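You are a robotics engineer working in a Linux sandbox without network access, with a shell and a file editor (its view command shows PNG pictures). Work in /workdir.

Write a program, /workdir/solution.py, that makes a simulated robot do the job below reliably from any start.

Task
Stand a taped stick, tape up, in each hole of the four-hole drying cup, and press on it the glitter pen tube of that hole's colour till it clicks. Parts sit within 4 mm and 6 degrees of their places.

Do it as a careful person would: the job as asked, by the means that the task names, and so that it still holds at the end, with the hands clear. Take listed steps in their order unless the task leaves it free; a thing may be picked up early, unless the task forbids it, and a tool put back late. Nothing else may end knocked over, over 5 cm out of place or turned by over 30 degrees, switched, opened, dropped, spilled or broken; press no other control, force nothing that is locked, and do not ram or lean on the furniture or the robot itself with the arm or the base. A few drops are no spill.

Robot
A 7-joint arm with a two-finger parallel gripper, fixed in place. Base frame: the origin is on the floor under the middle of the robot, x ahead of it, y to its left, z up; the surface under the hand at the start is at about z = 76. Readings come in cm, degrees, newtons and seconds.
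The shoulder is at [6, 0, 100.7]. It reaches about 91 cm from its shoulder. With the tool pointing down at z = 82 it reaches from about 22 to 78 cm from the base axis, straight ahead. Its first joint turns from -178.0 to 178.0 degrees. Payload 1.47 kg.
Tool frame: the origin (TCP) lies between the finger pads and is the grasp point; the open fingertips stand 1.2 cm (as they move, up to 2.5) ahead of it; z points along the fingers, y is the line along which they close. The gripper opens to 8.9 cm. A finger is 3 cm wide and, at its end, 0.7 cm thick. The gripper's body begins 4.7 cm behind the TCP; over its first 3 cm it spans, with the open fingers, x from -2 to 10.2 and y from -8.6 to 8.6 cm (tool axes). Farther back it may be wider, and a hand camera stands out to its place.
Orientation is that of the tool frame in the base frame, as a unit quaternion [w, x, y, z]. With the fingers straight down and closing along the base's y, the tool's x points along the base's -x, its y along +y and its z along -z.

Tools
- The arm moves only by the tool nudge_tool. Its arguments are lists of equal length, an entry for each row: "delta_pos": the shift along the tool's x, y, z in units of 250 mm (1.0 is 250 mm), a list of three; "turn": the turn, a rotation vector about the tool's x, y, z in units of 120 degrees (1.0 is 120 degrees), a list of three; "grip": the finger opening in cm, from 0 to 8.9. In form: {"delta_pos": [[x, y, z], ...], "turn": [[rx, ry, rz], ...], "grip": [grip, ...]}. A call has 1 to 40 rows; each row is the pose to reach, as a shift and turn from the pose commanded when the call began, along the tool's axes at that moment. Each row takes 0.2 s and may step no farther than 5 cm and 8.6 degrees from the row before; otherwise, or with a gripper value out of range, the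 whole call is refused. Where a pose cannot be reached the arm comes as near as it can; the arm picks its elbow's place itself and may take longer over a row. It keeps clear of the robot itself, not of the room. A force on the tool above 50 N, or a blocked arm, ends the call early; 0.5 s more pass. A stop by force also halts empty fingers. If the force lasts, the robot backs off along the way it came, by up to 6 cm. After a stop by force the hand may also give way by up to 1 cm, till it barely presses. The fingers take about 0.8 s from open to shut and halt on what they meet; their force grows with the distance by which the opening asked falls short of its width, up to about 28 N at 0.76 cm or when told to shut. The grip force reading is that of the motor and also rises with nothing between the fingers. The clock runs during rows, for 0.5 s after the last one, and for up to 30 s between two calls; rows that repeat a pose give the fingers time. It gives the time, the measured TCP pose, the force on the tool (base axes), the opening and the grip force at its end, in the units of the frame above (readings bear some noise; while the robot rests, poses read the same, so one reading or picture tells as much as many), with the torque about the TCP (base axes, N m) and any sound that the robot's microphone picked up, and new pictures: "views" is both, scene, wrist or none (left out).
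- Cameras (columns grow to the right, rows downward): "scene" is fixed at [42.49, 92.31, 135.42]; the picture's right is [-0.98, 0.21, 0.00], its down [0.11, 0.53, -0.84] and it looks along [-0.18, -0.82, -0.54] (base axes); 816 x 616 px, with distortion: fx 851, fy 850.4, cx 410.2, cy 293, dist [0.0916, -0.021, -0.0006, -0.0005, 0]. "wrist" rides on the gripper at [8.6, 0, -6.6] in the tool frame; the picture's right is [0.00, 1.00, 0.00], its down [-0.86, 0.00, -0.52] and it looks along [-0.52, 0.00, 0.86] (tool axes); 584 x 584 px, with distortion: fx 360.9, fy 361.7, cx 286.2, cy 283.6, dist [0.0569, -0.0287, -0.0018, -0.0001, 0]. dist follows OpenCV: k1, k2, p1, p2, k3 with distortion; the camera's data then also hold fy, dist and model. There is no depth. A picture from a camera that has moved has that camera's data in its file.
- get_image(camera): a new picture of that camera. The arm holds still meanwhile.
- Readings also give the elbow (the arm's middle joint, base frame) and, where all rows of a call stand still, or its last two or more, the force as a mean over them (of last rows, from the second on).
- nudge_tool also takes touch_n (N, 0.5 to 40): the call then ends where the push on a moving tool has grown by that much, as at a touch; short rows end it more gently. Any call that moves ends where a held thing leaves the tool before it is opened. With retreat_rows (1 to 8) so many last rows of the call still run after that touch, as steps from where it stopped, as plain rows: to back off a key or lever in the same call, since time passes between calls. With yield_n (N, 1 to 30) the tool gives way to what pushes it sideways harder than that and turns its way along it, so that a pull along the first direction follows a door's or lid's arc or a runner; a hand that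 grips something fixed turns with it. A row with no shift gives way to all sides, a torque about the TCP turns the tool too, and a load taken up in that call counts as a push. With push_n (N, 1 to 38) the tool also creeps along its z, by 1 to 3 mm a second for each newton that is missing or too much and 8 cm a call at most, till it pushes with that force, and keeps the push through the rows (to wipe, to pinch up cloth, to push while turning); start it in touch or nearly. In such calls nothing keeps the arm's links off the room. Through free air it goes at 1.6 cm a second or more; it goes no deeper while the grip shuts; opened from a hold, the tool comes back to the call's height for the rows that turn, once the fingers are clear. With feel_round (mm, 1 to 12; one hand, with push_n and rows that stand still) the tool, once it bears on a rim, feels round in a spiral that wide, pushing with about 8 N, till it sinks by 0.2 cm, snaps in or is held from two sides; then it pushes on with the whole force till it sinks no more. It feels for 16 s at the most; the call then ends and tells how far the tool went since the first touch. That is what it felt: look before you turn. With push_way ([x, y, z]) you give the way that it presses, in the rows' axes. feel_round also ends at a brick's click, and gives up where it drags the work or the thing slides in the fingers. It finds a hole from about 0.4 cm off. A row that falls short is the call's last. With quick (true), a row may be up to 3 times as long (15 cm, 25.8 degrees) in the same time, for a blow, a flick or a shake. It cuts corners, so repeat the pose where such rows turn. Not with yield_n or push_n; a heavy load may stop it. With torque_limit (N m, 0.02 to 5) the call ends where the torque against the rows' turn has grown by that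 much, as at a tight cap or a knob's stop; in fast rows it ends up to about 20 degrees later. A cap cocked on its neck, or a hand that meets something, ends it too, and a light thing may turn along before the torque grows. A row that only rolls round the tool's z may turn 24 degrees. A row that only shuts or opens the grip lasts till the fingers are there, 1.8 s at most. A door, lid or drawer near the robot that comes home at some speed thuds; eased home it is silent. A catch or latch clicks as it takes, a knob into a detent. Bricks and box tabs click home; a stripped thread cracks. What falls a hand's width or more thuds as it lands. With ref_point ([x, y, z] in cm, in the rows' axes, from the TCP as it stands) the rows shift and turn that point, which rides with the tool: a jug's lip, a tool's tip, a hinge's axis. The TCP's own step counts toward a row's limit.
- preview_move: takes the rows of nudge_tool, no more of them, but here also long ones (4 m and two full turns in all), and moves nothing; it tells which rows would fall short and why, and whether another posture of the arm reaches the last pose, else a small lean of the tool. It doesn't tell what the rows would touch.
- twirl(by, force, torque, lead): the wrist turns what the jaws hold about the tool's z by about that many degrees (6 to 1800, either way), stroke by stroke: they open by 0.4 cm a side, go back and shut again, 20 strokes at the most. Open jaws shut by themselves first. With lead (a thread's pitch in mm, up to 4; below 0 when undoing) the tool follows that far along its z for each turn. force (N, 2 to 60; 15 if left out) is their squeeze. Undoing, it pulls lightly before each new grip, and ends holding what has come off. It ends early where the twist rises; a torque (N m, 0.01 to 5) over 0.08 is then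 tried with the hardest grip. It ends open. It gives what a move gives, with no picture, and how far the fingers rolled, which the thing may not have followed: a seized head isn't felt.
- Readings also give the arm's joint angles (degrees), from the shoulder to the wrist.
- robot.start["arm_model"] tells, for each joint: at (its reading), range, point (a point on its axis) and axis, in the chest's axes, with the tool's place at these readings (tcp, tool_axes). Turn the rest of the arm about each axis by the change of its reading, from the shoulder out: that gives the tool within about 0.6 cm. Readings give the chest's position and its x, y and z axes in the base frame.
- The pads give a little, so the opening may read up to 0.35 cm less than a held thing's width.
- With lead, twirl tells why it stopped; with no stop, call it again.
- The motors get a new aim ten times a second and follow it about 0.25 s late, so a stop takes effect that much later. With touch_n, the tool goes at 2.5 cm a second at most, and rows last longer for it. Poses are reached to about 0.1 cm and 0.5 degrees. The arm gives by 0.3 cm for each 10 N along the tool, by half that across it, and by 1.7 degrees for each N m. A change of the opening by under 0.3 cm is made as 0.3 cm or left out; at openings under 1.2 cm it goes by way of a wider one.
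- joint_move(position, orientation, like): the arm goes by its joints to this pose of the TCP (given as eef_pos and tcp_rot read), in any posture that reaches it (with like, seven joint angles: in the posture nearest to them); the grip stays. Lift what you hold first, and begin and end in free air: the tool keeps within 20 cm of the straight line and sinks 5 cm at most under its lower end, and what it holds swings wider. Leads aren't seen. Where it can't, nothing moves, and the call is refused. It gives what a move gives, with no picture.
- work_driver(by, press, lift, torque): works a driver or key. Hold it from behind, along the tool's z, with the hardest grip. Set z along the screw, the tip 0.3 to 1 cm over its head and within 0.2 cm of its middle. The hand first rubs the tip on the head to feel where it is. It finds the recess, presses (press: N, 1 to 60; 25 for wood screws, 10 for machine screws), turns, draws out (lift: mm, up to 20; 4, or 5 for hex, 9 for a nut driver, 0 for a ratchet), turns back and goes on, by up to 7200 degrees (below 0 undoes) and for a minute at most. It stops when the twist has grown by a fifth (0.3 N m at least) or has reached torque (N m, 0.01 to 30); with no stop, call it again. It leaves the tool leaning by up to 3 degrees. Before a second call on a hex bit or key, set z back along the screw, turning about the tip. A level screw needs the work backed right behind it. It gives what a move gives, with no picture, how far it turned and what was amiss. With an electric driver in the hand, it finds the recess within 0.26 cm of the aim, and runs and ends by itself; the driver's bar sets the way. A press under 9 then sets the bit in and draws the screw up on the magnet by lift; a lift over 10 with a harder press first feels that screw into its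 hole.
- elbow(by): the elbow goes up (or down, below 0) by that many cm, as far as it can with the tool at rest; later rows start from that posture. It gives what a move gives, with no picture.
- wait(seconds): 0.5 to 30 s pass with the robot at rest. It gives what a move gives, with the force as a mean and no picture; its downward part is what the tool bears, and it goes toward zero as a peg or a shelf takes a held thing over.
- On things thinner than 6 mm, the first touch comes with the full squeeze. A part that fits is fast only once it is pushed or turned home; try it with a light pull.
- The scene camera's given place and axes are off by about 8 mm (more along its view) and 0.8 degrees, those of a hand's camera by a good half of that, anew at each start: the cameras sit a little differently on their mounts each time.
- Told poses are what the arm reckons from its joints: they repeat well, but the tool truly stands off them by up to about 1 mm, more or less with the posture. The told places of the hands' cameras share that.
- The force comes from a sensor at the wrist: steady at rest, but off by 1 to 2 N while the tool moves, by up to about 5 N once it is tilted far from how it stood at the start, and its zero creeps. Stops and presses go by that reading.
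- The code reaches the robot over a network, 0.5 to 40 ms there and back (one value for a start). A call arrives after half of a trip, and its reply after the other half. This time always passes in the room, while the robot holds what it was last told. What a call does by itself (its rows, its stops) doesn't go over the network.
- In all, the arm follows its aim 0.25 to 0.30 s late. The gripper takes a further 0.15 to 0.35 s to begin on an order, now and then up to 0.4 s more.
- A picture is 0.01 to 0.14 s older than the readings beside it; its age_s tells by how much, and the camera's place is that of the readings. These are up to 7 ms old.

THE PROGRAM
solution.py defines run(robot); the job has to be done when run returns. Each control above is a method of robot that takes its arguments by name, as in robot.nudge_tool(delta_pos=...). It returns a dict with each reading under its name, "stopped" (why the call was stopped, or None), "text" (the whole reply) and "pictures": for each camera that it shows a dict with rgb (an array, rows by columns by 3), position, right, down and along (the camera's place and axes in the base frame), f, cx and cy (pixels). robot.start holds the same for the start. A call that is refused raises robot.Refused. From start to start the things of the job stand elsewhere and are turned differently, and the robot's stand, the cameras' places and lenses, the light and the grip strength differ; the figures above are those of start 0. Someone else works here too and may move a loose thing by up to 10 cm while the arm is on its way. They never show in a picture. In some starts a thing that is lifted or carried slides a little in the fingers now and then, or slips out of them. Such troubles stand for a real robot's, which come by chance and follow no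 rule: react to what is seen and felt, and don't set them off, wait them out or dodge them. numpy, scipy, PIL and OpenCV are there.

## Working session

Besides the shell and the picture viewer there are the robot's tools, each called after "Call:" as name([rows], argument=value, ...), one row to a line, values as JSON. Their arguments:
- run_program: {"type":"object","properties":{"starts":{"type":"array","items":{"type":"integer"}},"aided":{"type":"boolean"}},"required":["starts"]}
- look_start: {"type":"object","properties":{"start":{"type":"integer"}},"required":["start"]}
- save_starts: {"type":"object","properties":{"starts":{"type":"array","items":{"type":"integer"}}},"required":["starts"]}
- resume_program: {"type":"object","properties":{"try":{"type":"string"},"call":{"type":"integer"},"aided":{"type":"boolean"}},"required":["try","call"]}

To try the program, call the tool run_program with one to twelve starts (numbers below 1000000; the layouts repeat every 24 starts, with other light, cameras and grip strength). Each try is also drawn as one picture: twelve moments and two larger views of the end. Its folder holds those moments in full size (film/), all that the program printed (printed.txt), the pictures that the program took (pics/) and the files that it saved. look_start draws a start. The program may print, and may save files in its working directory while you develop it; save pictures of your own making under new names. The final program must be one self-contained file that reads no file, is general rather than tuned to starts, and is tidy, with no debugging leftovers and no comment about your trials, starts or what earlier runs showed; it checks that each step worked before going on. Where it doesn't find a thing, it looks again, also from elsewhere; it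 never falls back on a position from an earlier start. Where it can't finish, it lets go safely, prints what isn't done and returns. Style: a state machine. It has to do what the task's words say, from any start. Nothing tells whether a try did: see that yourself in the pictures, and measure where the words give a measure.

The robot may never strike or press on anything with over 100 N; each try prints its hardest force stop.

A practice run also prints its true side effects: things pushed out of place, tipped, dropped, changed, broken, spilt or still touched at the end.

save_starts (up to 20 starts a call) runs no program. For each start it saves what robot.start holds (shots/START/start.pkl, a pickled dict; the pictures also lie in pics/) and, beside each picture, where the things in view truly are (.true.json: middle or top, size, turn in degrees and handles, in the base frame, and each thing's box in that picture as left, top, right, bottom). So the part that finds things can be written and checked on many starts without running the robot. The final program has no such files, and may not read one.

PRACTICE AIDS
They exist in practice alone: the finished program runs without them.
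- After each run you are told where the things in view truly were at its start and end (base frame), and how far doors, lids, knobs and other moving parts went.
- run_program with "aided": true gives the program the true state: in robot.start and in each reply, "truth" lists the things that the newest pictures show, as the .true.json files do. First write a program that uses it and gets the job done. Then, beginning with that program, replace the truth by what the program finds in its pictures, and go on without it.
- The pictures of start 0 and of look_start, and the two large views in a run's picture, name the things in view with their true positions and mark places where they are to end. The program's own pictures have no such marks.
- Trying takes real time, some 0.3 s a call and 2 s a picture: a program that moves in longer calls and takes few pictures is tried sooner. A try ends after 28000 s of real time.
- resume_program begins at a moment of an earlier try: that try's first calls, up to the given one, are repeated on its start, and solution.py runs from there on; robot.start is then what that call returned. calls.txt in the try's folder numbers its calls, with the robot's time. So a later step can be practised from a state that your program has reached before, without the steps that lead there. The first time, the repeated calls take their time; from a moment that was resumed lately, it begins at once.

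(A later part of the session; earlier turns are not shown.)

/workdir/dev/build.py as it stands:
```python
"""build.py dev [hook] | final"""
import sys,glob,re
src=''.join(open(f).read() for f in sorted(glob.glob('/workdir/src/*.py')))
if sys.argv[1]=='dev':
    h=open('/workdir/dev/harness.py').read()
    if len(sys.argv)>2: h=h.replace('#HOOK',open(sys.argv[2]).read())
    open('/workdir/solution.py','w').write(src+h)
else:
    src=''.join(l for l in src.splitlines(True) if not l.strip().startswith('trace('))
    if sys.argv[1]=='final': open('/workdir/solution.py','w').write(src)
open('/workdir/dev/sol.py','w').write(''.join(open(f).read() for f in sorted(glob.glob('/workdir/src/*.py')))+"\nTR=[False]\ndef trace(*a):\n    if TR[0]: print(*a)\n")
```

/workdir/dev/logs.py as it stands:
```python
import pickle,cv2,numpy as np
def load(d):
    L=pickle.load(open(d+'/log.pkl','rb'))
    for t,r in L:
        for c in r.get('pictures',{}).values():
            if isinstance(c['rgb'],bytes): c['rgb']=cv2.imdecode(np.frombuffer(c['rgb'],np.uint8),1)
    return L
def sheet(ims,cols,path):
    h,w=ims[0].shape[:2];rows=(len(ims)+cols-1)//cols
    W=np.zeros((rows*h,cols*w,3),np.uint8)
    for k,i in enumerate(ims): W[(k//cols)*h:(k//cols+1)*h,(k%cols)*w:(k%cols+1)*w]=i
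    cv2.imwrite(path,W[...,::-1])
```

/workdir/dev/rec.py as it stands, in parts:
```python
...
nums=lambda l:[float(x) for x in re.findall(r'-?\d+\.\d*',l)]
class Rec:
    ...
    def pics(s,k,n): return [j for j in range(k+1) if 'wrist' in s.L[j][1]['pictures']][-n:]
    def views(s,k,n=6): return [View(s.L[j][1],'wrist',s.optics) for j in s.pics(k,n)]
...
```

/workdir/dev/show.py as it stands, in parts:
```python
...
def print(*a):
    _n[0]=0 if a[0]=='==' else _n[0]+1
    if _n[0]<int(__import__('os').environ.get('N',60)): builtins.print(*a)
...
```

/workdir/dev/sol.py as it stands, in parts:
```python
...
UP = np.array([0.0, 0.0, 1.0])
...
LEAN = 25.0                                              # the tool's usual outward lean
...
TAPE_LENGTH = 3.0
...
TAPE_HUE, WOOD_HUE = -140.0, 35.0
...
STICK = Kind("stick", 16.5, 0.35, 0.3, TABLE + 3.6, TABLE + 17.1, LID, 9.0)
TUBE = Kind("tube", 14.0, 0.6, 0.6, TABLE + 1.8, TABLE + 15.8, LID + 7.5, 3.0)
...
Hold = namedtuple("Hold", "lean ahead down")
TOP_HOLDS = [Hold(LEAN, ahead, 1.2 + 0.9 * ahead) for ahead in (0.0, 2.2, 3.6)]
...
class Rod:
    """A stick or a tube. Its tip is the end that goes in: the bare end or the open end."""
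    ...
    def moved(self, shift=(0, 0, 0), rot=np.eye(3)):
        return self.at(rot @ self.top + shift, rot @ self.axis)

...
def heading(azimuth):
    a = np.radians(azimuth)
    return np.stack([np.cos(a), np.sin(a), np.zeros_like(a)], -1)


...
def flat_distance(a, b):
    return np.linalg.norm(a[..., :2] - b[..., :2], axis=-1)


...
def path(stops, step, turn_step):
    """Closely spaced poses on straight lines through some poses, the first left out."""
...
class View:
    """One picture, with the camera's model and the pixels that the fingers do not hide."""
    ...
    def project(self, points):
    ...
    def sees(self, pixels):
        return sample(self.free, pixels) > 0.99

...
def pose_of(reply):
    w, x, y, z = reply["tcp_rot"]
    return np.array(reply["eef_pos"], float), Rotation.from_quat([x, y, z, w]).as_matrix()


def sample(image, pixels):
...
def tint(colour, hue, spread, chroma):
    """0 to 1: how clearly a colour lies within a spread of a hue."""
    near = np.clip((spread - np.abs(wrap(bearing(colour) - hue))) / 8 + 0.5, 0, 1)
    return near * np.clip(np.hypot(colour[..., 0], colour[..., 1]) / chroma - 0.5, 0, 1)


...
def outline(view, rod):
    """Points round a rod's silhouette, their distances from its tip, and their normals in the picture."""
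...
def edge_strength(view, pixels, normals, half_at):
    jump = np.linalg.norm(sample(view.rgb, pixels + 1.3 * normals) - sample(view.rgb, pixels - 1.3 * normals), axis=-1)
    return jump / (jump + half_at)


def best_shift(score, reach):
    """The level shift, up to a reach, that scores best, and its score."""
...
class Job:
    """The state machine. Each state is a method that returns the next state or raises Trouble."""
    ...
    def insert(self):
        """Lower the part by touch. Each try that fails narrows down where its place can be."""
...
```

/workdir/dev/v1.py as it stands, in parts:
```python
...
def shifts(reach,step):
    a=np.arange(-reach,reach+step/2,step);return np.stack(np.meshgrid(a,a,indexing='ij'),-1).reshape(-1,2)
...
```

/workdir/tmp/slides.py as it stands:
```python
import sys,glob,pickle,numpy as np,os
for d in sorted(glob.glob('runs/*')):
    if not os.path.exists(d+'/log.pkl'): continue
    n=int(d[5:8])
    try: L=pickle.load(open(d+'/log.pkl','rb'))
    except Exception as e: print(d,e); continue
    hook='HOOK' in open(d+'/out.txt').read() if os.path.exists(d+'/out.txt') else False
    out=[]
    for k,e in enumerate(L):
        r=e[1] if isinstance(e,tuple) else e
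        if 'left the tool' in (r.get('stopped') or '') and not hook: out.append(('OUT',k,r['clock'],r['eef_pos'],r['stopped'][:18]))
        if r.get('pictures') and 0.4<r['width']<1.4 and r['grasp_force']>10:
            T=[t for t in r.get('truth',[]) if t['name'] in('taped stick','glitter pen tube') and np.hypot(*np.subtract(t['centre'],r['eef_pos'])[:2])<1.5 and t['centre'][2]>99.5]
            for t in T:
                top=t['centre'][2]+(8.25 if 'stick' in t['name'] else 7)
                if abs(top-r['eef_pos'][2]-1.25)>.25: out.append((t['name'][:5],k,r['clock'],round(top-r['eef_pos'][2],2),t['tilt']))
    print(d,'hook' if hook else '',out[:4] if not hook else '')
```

View /workdir/tmp/a.png

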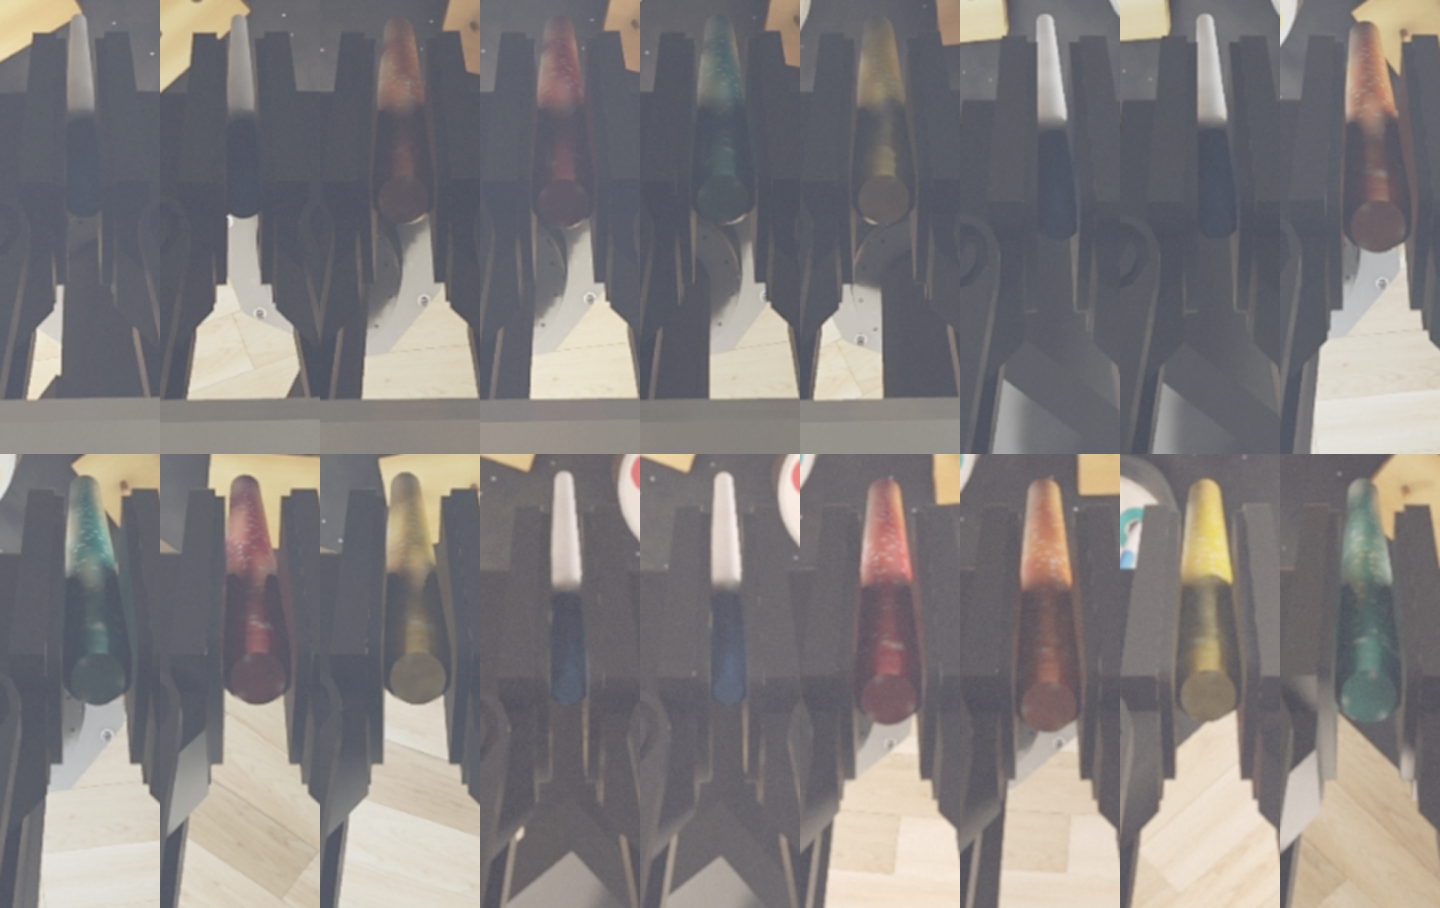

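```bash
cd /workdir && cat dev/hook_drop.py; cat > /tmp/h.py <<'E'
TOP_HOLDS[:] = [Hold(LEAN,0.0,3.0),Hold(LEAN,0.0,2.2),Hold(LEAN,0.0,1.2)]
MOST_SETBACKS = -3
_np = Job.next_part
def _next(self):
    global MOST_SETBACKS
    MOST_SETBACKS = 5
    s = _np(self); MOST_SETBACKS = -3
    return s
Job.next_part = _next
MOST_PROBES = 2
E
python dev/build.py dev /tmp/h.py
```

```text
# practice only: lets chosen parts go at a random row of the carry
import inspect as _inspect
_rng = np.random.default_rng(int(abs(_time.time() * 1000)) % 2 ** 31 if SEED is None else SEED)
_plan = {}
def _drop_call(s, **kw):
    j = _job; r = s._r
    key = j.task
    stack = [f.function for f in _inspect.stack()[:8]]
    if j.arm.held and 'carry' in stack and WANT(j):
        if key not in _plan: _plan[key] = int(_rng.integers(5, 14))
        n = len(kw['grip'])
        if 0 <= _plan[key] < n and 'touch_n' not in kw:
            k = _plan[key]; _plan[key] = -1
            kw = {a: list(kw[a][:k + 1]) for a in ('delta_pos', 'turn', 'grip')}
            kw['grip'][-1] = 2.4
            r.nudge_tool(views='none', **kw)
            out = r.nudge_tool(delta_pos=[[0, 0, 0]], turn=[[0, 0, 0]], grip=[0], views='none')
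            out['stopped'] = 'HOOK: the held thing left the tool'
            s._note('nudge_tool', kw, out); return out
        if _plan[key] >= n: _plan[key] -= n
    out = r.nudge_tool(**kw); s._note('nudge_tool', kw, out); return out
_Spy.nudge_tool = _drop_call
```

Call:
run_program(starts=[38,40,66,4], aided=true)

```text
start 38: the program ran to its end; ended at 445 s after 292 calls; force stops 0; side effects: none; picture: runs/018_start38/film.png
truly, at the start (base frame, cm): four-hole drying cup middle [55.9, 31.5, 81.6], turned 50.0 degrees; taped stick middle [36.1, 45.8, 84.8], turned -33.0 degrees; taped stick middle [39.6, 43.5, 84.8], turned -33.0 degrees; taped stick middle [43.1, 41.2, 84.8], turned -33.0 degrees; taped stick middle [46.6, 38.9, 84.8], turned -33.0 degrees; glitter pen tube middle [73.8, 15.2, 84.8], turned -70.0 degrees; glitter pen tube middle [70.9, 23.1, 84.8], turned -70.0 degrees; glitter pen tube middle [75.2, 11.2, 84.8], turned -70.0 degrees; glitter pen tube middle [72.3, 19.1, 84.8], turned -70.0 degrees; stick block middle [41.3, 42.3, 77.8], turned -33.0 degrees
truly, at the end (base frame, cm): four-hole drying cup middle [55.9, 31.5, 81.6], turned 50.0 degrees; taped stick middle [53.0, 31.2, 86.4], turned -56.0 degrees; taped stick middle [55.6, 34.3, 86.4], turned -125.0 degrees; taped stick middle [56.1, 28.6, 86.4], turned -80.0 degrees; taped stick middle [58.8, 31.8, 86.4], turned -74.0 degrees; glitter pen tube middle [53.0, 31.2, 98.7], turned 10.0 degrees; glitter pen tube middle [55.6, 34.3, 98.7], turned 4.0 degrees; glitter pen tube middle [58.8, 31.8, 98.7], turned 28.0 degrees; glitter pen tube middle [56.2, 28.6, 98.7], turned -11.0 degrees; peg block middle [73.1, 17.1, 78.3], turned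 -70.0 degrees
truly, parts that move: scale tare button slides from 0 (shut) to 2 (open) mm: -0 at the start, -0 to -0 on the way, -0 at the end
All four sticks stand in the cup, each with its tube on.

start 40: the program ran to its end; ended at 671 s after 430 calls; force stops 0; side effects: none; picture: runs/018_start40/film.png
truly, at the start (base frame, cm): four-hole drying cup middle [55.9, 39.7, 81.6], turned -7.0 degrees; taped stick middle [32.7, 50.9, 84.8], turned -40.0 degrees; taped stick middle [35.9, 48.2, 84.8], turned -40.0 degrees; taped stick middle [39.1, 45.5, 84.8], turned -40.0 degrees; taped stick middle [42.3, 42.7, 84.8], turned -40.0 degrees; glitter pen tube middle [72.3, 24.3, 84.8], turned -26.0 degrees; glitter pen tube middle [64.7, 28.0, 84.8], turned -26.0 degrees; glitter pen tube middle [76.0, 22.4, 84.8], turned -26.0 degrees; glitter pen tube middle [68.5, 26.2, 84.8], turned -26.0 degrees; stick block middle [37.5, 46.8, 77.8], turned -40.0 degrees
truly, at the end (base frame, cm): four-hole drying cup middle [56.0, 39.7, 81.6], turned -7.0 degrees; taped stick middle [54.1, 42.0, 86.4], turned -122.0 degrees; taped stick middle [53.6, 37.9, 86.4], turned -66.0 degrees; taped stick middle [58.3, 41.5, 86.4], turned -131.0 degrees; taped stick middle [57.7, 37.4, 86.4], turned -77.0 degrees; glitter pen tube middle [54.1, 42.0, 98.7], turned 40.0 degrees; glitter pen tube middle [64.7, 27.9, 84.8], turned -10.0 degrees; glitter pen tube middle [57.7, 37.5, 98.7], turned 67.0 degrees; glitter pen tube middle [53.6, 37.9, 98.7], turned -76.0 degrees; peg block middle [70.3, 25.1, 78.3], turned -26.0 degrees
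truly, parts that move: scale tare button slides from 0 (shut) to 2 (open) mm: -0 at the start, -0 to -0 on the way, -0 at the end
VERIFY: the stick of the orange hole is no longer in its place
Not done: stick of the orange hole, tube of the orange hole

start 66: the program ran to its end; ended at 672 s after 428 calls; force stops 0; side effects: none; picture: runs/018_start66/film.png
truly, at the start (base frame, cm): four-hole drying cup middle [48.2, 47.8, 81.6], turned -84.0 degrees; taped stick middle [25.6, 58.0, 84.8], turned -42.0 degrees; taped stick middle [28.7, 55.2, 84.8], turned -42.0 degrees; taped stick middle [31.9, 52.4, 84.8], turned -42.0 degrees; taped stick middle [35.0, 49.6, 84.8], turned -42.0 degrees; glitter pen tube middle [64.5, 27.8, 84.8], turned -36.0 degrees; glitter pen tube middle [57.7, 32.7, 84.8], turned -36.0 degrees; glitter pen tube middle [67.9, 25.3, 84.8], turned -36.0 degrees; glitter pen tube middle [61.1, 30.3, 84.8], turned -36.0 degrees; stick block middle [30.3, 53.8, 77.8], turned -42.0 degrees
truly, at the end (base frame, cm): four-hole drying cup middle [48.2, 47.8, 81.6], turned -83.0 degrees; taped stick middle [45.8, 49.6, 86.4], turned -121.0 degrees; taped stick middle [46.3, 45.5, 86.4], turned -61.0 degrees; taped stick middle [50.0, 50.1, 86.4], turned -155.0 degrees; taped stick middle [50.4, 46.0, 86.4], turned -70.0 degrees; glitter pen tube middle [64.6, 27.7, 84.8], turned -36.0 degrees; glitter pen tube middle [50.4, 46.0, 98.7], turned 52.0 degrees; glitter pen tube middle [46.3, 45.5, 98.7], turned -84.0 degrees; peg block middle [62.9, 29.0, 78.3], turned -36.0 degrees; tile coaster middle [71.4, 48.1, 76.4], turned -41.0 degrees
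truly, parts that move: scale tare button slides from 0 (shut) to 2 (open) mm: -0 at the start, -0 to -0 on the way, -0 at the end
VERIFY: the stick of the teal hole is no longer in its place
Not done: stick of the teal hole, tube of the teal hole

start 4: the program ran to its end; ended at 131 s after 84 calls; force stops 0; side effects: none; picture: runs/018_start4/film.png
truly, at the start (base frame, cm): four-hole drying cup middle [58.0, 39.8, 81.6], turned 106.0 degrees; taped stick middle [36.5, 51.2, 84.8], turned -24.0 degrees; taped stick middle [40.4, 49.5, 84.8], turned -24.0 degrees; taped stick middle [44.2, 47.8, 84.8], turned -24.0 degrees; taped stick middle [48.1, 46.1, 84.8], turned -24.0 degrees; glitter pen tube middle [64.9, 17.4, 84.8], turned -65.0 degrees; glitter pen tube middle [61.3, 25.0, 84.8], turned -65.0 degrees; glitter pen tube middle [66.7, 13.6, 84.8], turned -65.0 degrees; glitter pen tube middle [63.1, 21.2, 84.8], turned -65.0 degrees; stick block middle [42.3, 48.7, 77.8], turned -24.0 degrees
truly, at the end (base frame, cm): four-hole drying cup middle [58.0, 39.8, 81.6], turned 106.0 degrees; taped stick middle [36.5, 51.2, 84.8], turned -24.0 degrees; taped stick middle [40.3, 49.5, 84.8], turned -24.0 degrees; taped stick middle [65.4, 45.6, 77.0], turned 76.0 degrees; taped stick middle [60.4, 38.4, 86.4], turned -63.0 degrees; glitter pen tube middle [64.9, 17.4, 84.8], turned -65.0 degrees; glitter pen tube middle [61.3, 25.0, 84.8], turned -65.0 degrees; glitter pen tube middle [66.7, 13.6, 84.8], turned -65.0 degrees; glitter pen tube middle [63.1, 21.2, 84.8], turned -65.0 degrees; wooden coaster middle [70.0, 49.5, 76.4], turned -50.0 degrees; stick block middle [42.2, 48.6, 77.8], turned -24.0 degrees; tile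 coaster middle [78.5, 41.0, 76.4], turned -41.0 degrees; peg block middle [64.0, 19.3, 78.3], turned -65.0 degrees; sponge middle [52.7, 68.9, 77.6]; medicine cup middle [89.4, 45.6, 78.0], turned -15.0 degrees; scale tare button middle [68.9, 71.7, 77.9], slid to -0.0 (shut 0.0, open 0.2)
truly, parts that move: scale tare button slides from 0 (shut) to 2 (open) mm: -0 at the start, -0 to -0 on the way, -0 at the end
INSERT: the part did not go in
Not done: stick of the red hole, stick of the orange hole, stick of the teal hole, tube of the red hole, tube of the orange hole, tube of the yellow hole, tube of the teal hole
```

```bash
cd /workdir && sed -i "s#glob.glob('runs/\*')#glob.glob(sys.argv[1])#; s/if abs(top-r\['eef_pos'\]\[2\]-1.25)>.25: //; s/>99.5/>95/; s/out\[:4\]/[o[1:] for o in out[::3]]/" tmp/slides.py && python tmp/slides.py 'runs/018*' | cut -c1-420; grep -h "room\|delivery" runs/018_start38/out.txt | cut -d' ' -f2- | tr '\n' ';'; N=16 python dev/show.py runs/018_start4 runs/018_start40 runs/018_start66;  grep -n "TROUBLE\|STATE" runs/018_start40/out.txt | sed -n 28,50p
```

```text
runs/018_start38  [(45, 71.2, 2.93, 0), (75, 125.5, 3.09, 0), (102, 170.2, 3.01, 0), (130, 213.9, 3.07, 0), (158, 259.6, 2.94, 0), (192, 307.4, 2.29, 0), (225, 354.2, 3.04, 0), (259, 401.7, 3.0, 0)]
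runs/018_start4  [(44, 70.2, 3.09, 0), (72, 117.0, -0.47, 2)]
runs/018_start40  [(44, 71.8, 3.18, 0), (72, 117.6, 2.99, 1), (101, 164.9, 3.02, 0), (129, 209.1, 2.91, 0), (160, 264.8, 2.27, 0), (195, 314.0, 3.09, 0), (313, 495.0, 2.97, 0)]
runs/018_start66  [(44, 69.2, 3.05, 0), (72, 114.5, 2.97, 0), (101, 159.8, 3.06, 0), (128, 203.8, 2.99, 0), (156, 251.4, 2.28, 0), (278, 441.8, 2.96, 0), (311, 491.7, 3.05, 0)]
room 0.00 0.53 30.00;delivery 0.00 0 0.60;room 0.00 0.55 30.00;delivery 0.00 0 0.60;room 0.00 0.55 30.00;delivery -45.00 0 0.53;room 0.00 0.60 0.00;delivery 0.00 0 0.60;room 0.00 0.48 -60.00;delivery 0.00 0 0.60;room 0.00 -0.33 0.00;room 0.00 0.17 -60.00;delivery 0.00 0 0.60;room 0.00 0.60 0.00;delivery 75.00 0 0.25;room 0.00 0.60 0.00;delivery 45.00 0 0.53;== runs/018_start4
80 probe [0. 0. 0.] Probe.RIM [-0.2, 0.1, -0.1]
83 probe [-0.24  0.    0.  ] Probe.RIM [-0.2, 0.1, -0.1]
83 ! the part did not go in ('stick', 'red')
84 EVENT None ['heard: thud'] [59.02, 42.33, 104.86]
84 END clock 131.40 cpu 3.93
Not done: stick of the red hole, stick of the orange hole, stick of the teal hole, tube of the red hole, tube of the orange hole, tube of the yellow hole, tube of the teal hole
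   tubes at end z: [84.8, 84.8, 84.8, 84.8]
== runs/018_start40
225 STATE PUT_DOWN ('tube', 'orange')
253 STATE PUT_DOWN ('tube', 'orange')
281 STATE PUT_DOWN ('tube', 'orange')
344 STATE PUT_DOWN ('tube', 'orange')
372 STATE PUT_DOWN ('tube', 'orange')
400 STATE PUT_DOWN ('tube', 'orange')
417 STATE VERIFY None
430 ! the stick of the orange hole is no longe None
430 END clock 671.20 cpu 17.41
Not done: stick of the orange hole, tube of the orange hole
   tubes at end z: [84.8, 98.7, 98.7, 98.7]
== runs/018_start66
186 STATE PUT_DOWN ('tube', 'teal')
216 STATE PUT_DOWN ('tube', 'teal')
246 STATE PUT_DOWN ('tube', 'teal')
342 STATE PUT_DOWN ('tube', 'teal')
370 STATE PUT_DOWN ('tube', 'teal')
398 STATE PUT_DOWN ('tube', 'teal')
415 STATE VERIFY None
428 ! the stick of the teal hole is no longer  None
428 END clock 672.30 cpu 17.43
Not done: stick of the teal hole, tube of the teal hole
   tubes at end z: [84.8, 98.7, 98.7, 98.7]
86:165 STATE INSERT ('tube', 'teal')
89:169 STATE PRESS ('tube', 'teal')
91:174 STATE RELEASE ('tube', 'teal')
93:179 STATE NEXT_PART ('tube', 'teal')
94:179 STATE PICK ('tube', 'yellow')
98:191 STATE CARRY ('tube', 'yellow')
103:200 STATE INSERT ('tube', 'yellow')
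106:204 STATE PRESS ('tube', 'yellow')
108:209 STATE RELEASE ('tube', 'yellow')
110:214 STATE NEXT_PART ('tube', 'yellow')
111:214 STATE PICK ('tube', 'orange')
115:225 STATE CARRY ('tube', 'orange')
117:225 STATE PUT_DOWN ('tube', 'orange')
118:228 STATE SURVEY ('tube', 'orange')
120:242 STATE TAKE_STOCK ('tube', 'orange')
127:242 STATE SEARCH ('tube', 'orange')
128:242 STATE NEXT_PART ('tube', 'orange')
129:242 STATE PICK ('tube', 'orange')
133:253 STATE CARRY ('tube', 'orange')
135:253 STATE PUT_DOWN ('tube', 'orange')
136:256 STATE SURVEY ('tube', 'orange')
138:270 STATE TAKE_STOCK ('tube', 'orange')
144:270 STATE SEARCH ('tube', 'orange')
```

```bash
cd /workdir && cat > tmp/moved.py <<'E'
import sys,glob,pickle,numpy as np,os
for d in sorted(glob.glob(sys.argv[1])):
    if not os.path.exists(d+'/log.pkl'): continue
    L=pickle.load(open(d+'/log.pkl','rb')); last={}; out=[]
    for k,e in enumerate(L):
        r=e[1] if isinstance(e,tuple) else e
        if not r.get('pictures'): continue
        for t in r.get('truth',[]):
            if t['name'] in('peg block','stick block','four-hole drying cup'):
                p=last.get(t['name']); c=np.array(t['centre'])
                if p is not None and np.linalg.norm(c-p[1])>.35: out.append((t['name'],p[0],k,(c-p[1]).round(1).tolist()))
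                last[t['name']]=(k,c)
    if out: print(d,out)
E
python tmp/moved.py 'runs/*'; grep "STATE PICK\|standing" runs/017_start67/out.txt | tail -22
```

```text
runs/010_start61 [('four-hole drying cup', 275, 277, [0.1, -1.7, 0.8]), ('four-hole drying cup', 277, 280, [1.0, -9.8, -1.8])]
runs/014_start7 [('stick block', 63, 70, [0.4, -0.4, 0.0])]
runs/017_start67 [('peg block', 184, 191, [-0.8, 0.7, 0.0])]
124 standing [32.09 64.4  93.1 ] 0.92 -145.73 -153.72
145 standing [43.25 45.64 94.7 ] 0.90 -141.80 -140.00
145 STATE PICK ('tube', 'red')
149 standing [64.44 24.56 91.8 ] 0.81 1.73 0.78
152 standing [64.48 24.58 91.8 ] 0.87 -1.57 0.78
177 standing [ 43.22  45.72 105.7 ] 0.86 -0.06 0.78
177 STATE PICK ('tube', 'orange')
181 standing [53.53 32.88 91.8 ] 0.80 45.67 31.08
184 standing [53.83 33.15 91.8 ] 0.75 40.05 31.08
210 standing [ 42.3   41.63 105.7 ] 0.88 20.31 31.08
210 STATE PICK ('tube', 'yellow')
214 standing [57.04 30.42 91.8 ] 0.75 55.23 54.68
217 standing [57.05 30.47 91.8 ] 0.69 52.49 54.68
243 standing [ 47.3   44.65 105.7 ] 0.83 51.88 54.68
243 STATE PICK ('tube', 'teal')
247 standing [60.22 27.72 91.8 ] 0.89 176.13 170.64
250 standing [60.31 27.75 91.8 ] 0.91 179.38 170.64
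276 standing [ 46.19  40.71 105.7 ] 0.57 172.66 170.64
290 standing [ 43.21  45.65 105.7 ] 0.89 1.16 0.78
290 standing [ 42.23  41.71 105.7 ] 0.86 34.49 31.08
290 standing [ 47.23  44.67 105.7 ] 0.89 55.39 54.68
290 standing [ 46.17  40.71 105.7 ] 0.61 174.43 170.64
```

```bash
cd /workdir && grep "loose\|slots" runs/017_start67/out.txt | cut -c1-600; python - <<'E'
import sys; sys.path.insert(0,'dev')
from rec import *
R=Rec('runs/017_start67'); ims=[]
for k in (181,184):
    v=R.views(k,1)[0]; im=R.L[k][1]['pictures']['wrist']['rgb'].copy()
    for top,c in (((54.4,32.1,91.8),(0,255,0)),((53.53,32.88,91.8),(255,0,255))):
        for p in v.project(outline(v,Rod(TUBE,top))[0])[::2]: cv2.circle(im,tuple(p.round().astype(int)),0,c,-1)
    ims.append(im)
sheet(ims,2,'tmp/a.png')
E
```

```text
31 slots stick [58.58 28.51 79.6 ] []
31 slots stick [34.88 58.51 79.6 ] [0.9  0.9  0.89 0.9 ]
31 slots tube [59.48 28.21 77.8 ] [0.87 0.84 0.76 0.81]
31 slots tube [34.88 58.81 77.8 ] []
31 slots tube [60.68 -1.19 77.8 ] [0.   0.21 0.2  0.34]
31 loose (None, ([38.34, 53.49, 93.1 ]), -154) (None, ([36.24, 57.16, 93.1 ]), -152) (None, ([34.16, 60.8 , 93.1 ]), -152) (None, ([32.07, 64.42, 93.1 ]), -154) ('red', ([64.5 , 24.59, 91.8 ]), 1) ('orange', ([54.35, 32.08, 91.8 ]), 31) ('yellow', ([57.69, 29.54, 91.8 ]), 55) ('teal', ([61.1, 27.1, 91.8]), 171)
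```

View /workdir/tmp/a.png

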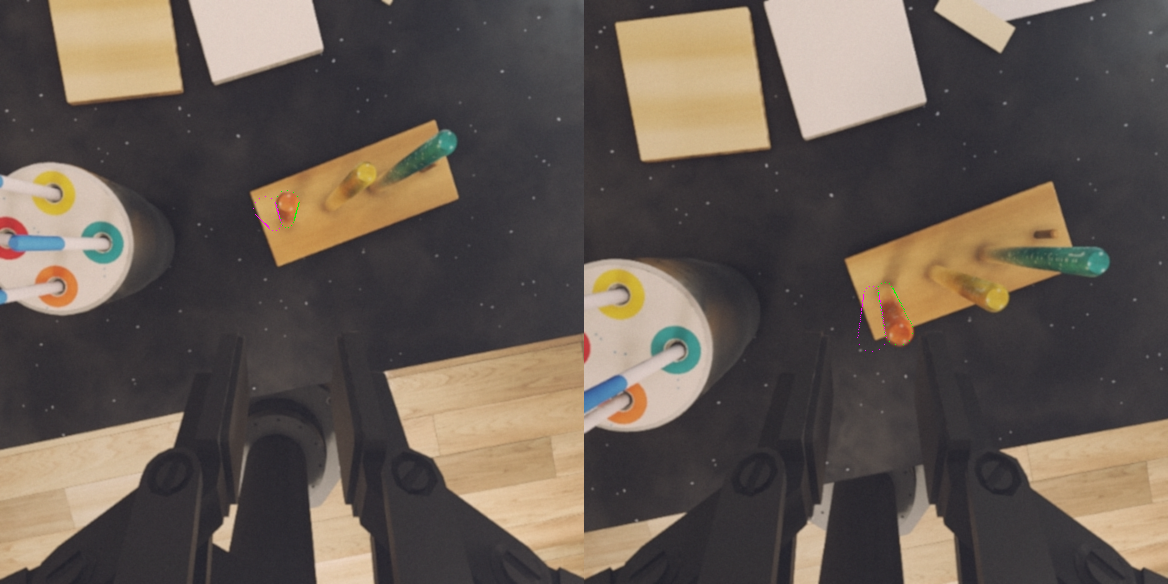

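```bash
cd /workdir && cp -r src src_bak_018 && cat dev/ed.py && cat > tmp/mkheld.py <<'E'
import sys,os; sys.path.insert(0,'dev')
from rec import *
import pickle
out=[];picks=[]
for d in sorted(glob.glob('runs/01[5678]_*')):
    try: R=Rec(d)
    except Exception as e: print(d,'skip',repr(e)[:50]); continue
    task=None; hues={}
    for l in R.lines:
        if l[1]=='loose' and not hues:
            for c,h in re.findall(r"\('(\w+)', \(\[[^\]]*\]\), (-?\d+)\)",' '.join(l)): hues[c]=float(h)
        if l[1]=='STATE': state=l[2]; task=re.findall(r"'(\w+)'",' '.join(l)); n=0
        k=int(l[0])
        if l[1]=='tip':
            js=R.pics(k,2); r=R.L[js[-1]][1]; pos,rot=pose_of(r)
            T=[t for t in r['truth'] if t['name']==('taped stick' if task[0]=='stick' else 'glitter pen tube') and t['centre'][2]>93 and np.linalg.norm(t['centre']-pos)<14]
            if not T: continue
            t=min(T,key=lambda t:flat_distance(np.array(t['centre']),pos))
            out.append(dict(d=d,k=k,task=task,hue=hues.get(task[1]),replies=[{a:R.L[j][1][a] for a in('pictures','eef_pos','tcp_rot','width')} for j in js],optics=R.optics,truth=t))
        if l[1]=='standing' and state=='PICK':
            r=R.L[k][1]; top=np.array(nums(' '.join(l[2:]))[:3])
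            T=[t for t in r['truth'] if t['name']==('taped stick' if task[0]=='stick' else 'glitter pen tube')]
            if not T: continue
            t=min(T,key=lambda t:flat_distance(np.array(t['centre']),top))
            if t['tilt']<2 and flat_distance(np.array(t['centre']),top)<2: picks.append(dict(d=d,k=k,n=n,task=task,hue=hues.get(task[1]),reply={a:r[a] for a in('pictures','eef_pos','tcp_rot','width')},optics=R.optics,truth=t))
            n+=1
print(len(out),len(picks)); pickle.dump(out,open('tmp/held.pkl','wb')); pickle.dump(picks,open('tmp/picks.pkl','wb'))
E
python dev/build.py none; python tmp/mkheld.py; ls -la tmp/held.pkl tmp/picks.pkl
```

```text
def sub(p,pairs):
    s=open(p).read()
    for a,b in pairs:
        assert s.count(a)==1,(p,a,s.count(a))
        s=s.replace(a,b)
    open(p,'w').write(s)
def between(p,a,b):
    s=open(p).read(); i=s.index(a); return s[i:s.index(b,i)]
A,B,C,D,J=['/workdir/src/'+n for n in('a_base.py','b_vision.py','c_arm.py','d_scene.py','e_job.py')]
168 378
-rw-r--r-- 1 agent agent 344025281 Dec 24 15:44 tmp/held.pkl
-rw-r--r-- 1 agent agent 387067969 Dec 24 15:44 tmp/picks.pkl
```

```bash
cd /workdir && cat > tmp/tpick.py <<'E'
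import sys; sys.path.insert(0,'dev')
from rec import *
import pickle
P=pickle.load(open('tmp/picks.pkl','rb')); rng=np.random.default_rng(0)
def fit(views,rod,reach,prior,hue):
    parts=[]
    for view in views:
        points, along, normals = outline(view, rod)
        used = (along > rod.kind.length - TAPE_LENGTH) & view.sees(view.project(points))
        like=tint(view.colour,rod.hue,12,8).astype(np.float32)
        if used.sum() >= 10: parts.append((view, like,points[used], normals[used], np.where(along[used] == rod.kind.length, 2.0, 1.0)))
    if not parts: return rod,0
    def sc(shifts):
        o=[]
        for view,like,points,normals,w in parts:
            px=view.project(points+shifts[:,None]); o.append(np.average(edge_strength(view,px,normals,30)*(1-hue+hue*sample(like,px-2.5*normals)),1,w))
        return np.mean(o,0)-prior*(shifts**2).sum(1)
    s,b=best_shift(sc,reach); return rod.moved(s),b
res={}
for p in P:
    if p['n']>0 : continue
    kind=STICK if p['task'][0]=='stick' else TUBE; v=View(p['reply'],'wrist',p['optics'])
    true=np.array(p['truth']['centre'])+kind.length/2*UP
    for noise in (.1,.45):
        off=noise*heading(rng.uniform(0,360)); rod=Rod(kind,true+off,hue=p['hue'] if kind is TUBE else TAPE_HUE)
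        for prior,hue in ((0,0),(.15,0),(0,.5),(.15,.5)):
            r,b=fit([v],rod,.9,prior,hue); e=flat_distance(r.top,true); res.setdefault((noise,prior,hue),[]).append(e)
            if e>.35: print(p['d'],p['k'],p['task'],noise,prior,hue,round(e,2))
for k,e in res.items(): print(k,len(e),np.percentile(e,[50,90,99,100]))
E
python tmp/tpick.py
```

```text
runs/016_start14 448 ['tube', 'yellow'] 0.1 0 0 1.21
runs/016_start14 547 ['tube', 'yellow'] 0.1 0 0 1.26
runs/016_start14 565 ['tube', 'yellow'] 0.1 0 0 1.21
runs/017_start67 181 ['tube', 'orange'] 0.1 0 0 1.16
(0.1, 0, 0) 190 [0.07 0.14 1.21 1.26]
(0.1, 0.15, 0) 190 [0.06 0.13 0.24 0.26]
(0.1, 0, 0.5) 190 [0.07 0.14 0.22 0.26]
(0.1, 0.15, 0.5) 190 [0.06 0.13 0.21 0.25]
(0.45, 0, 0) 190 [0.07 0.13 0.25 0.26]
(0.45, 0.15, 0) 190 [0.06 0.13 0.22 0.24]
(0.45, 0, 0.5) 190 [0.07 0.14 0.22 0.26]
(0.45, 0.15, 0.5) 190 [0.06 0.14 0.2  0.22]
```

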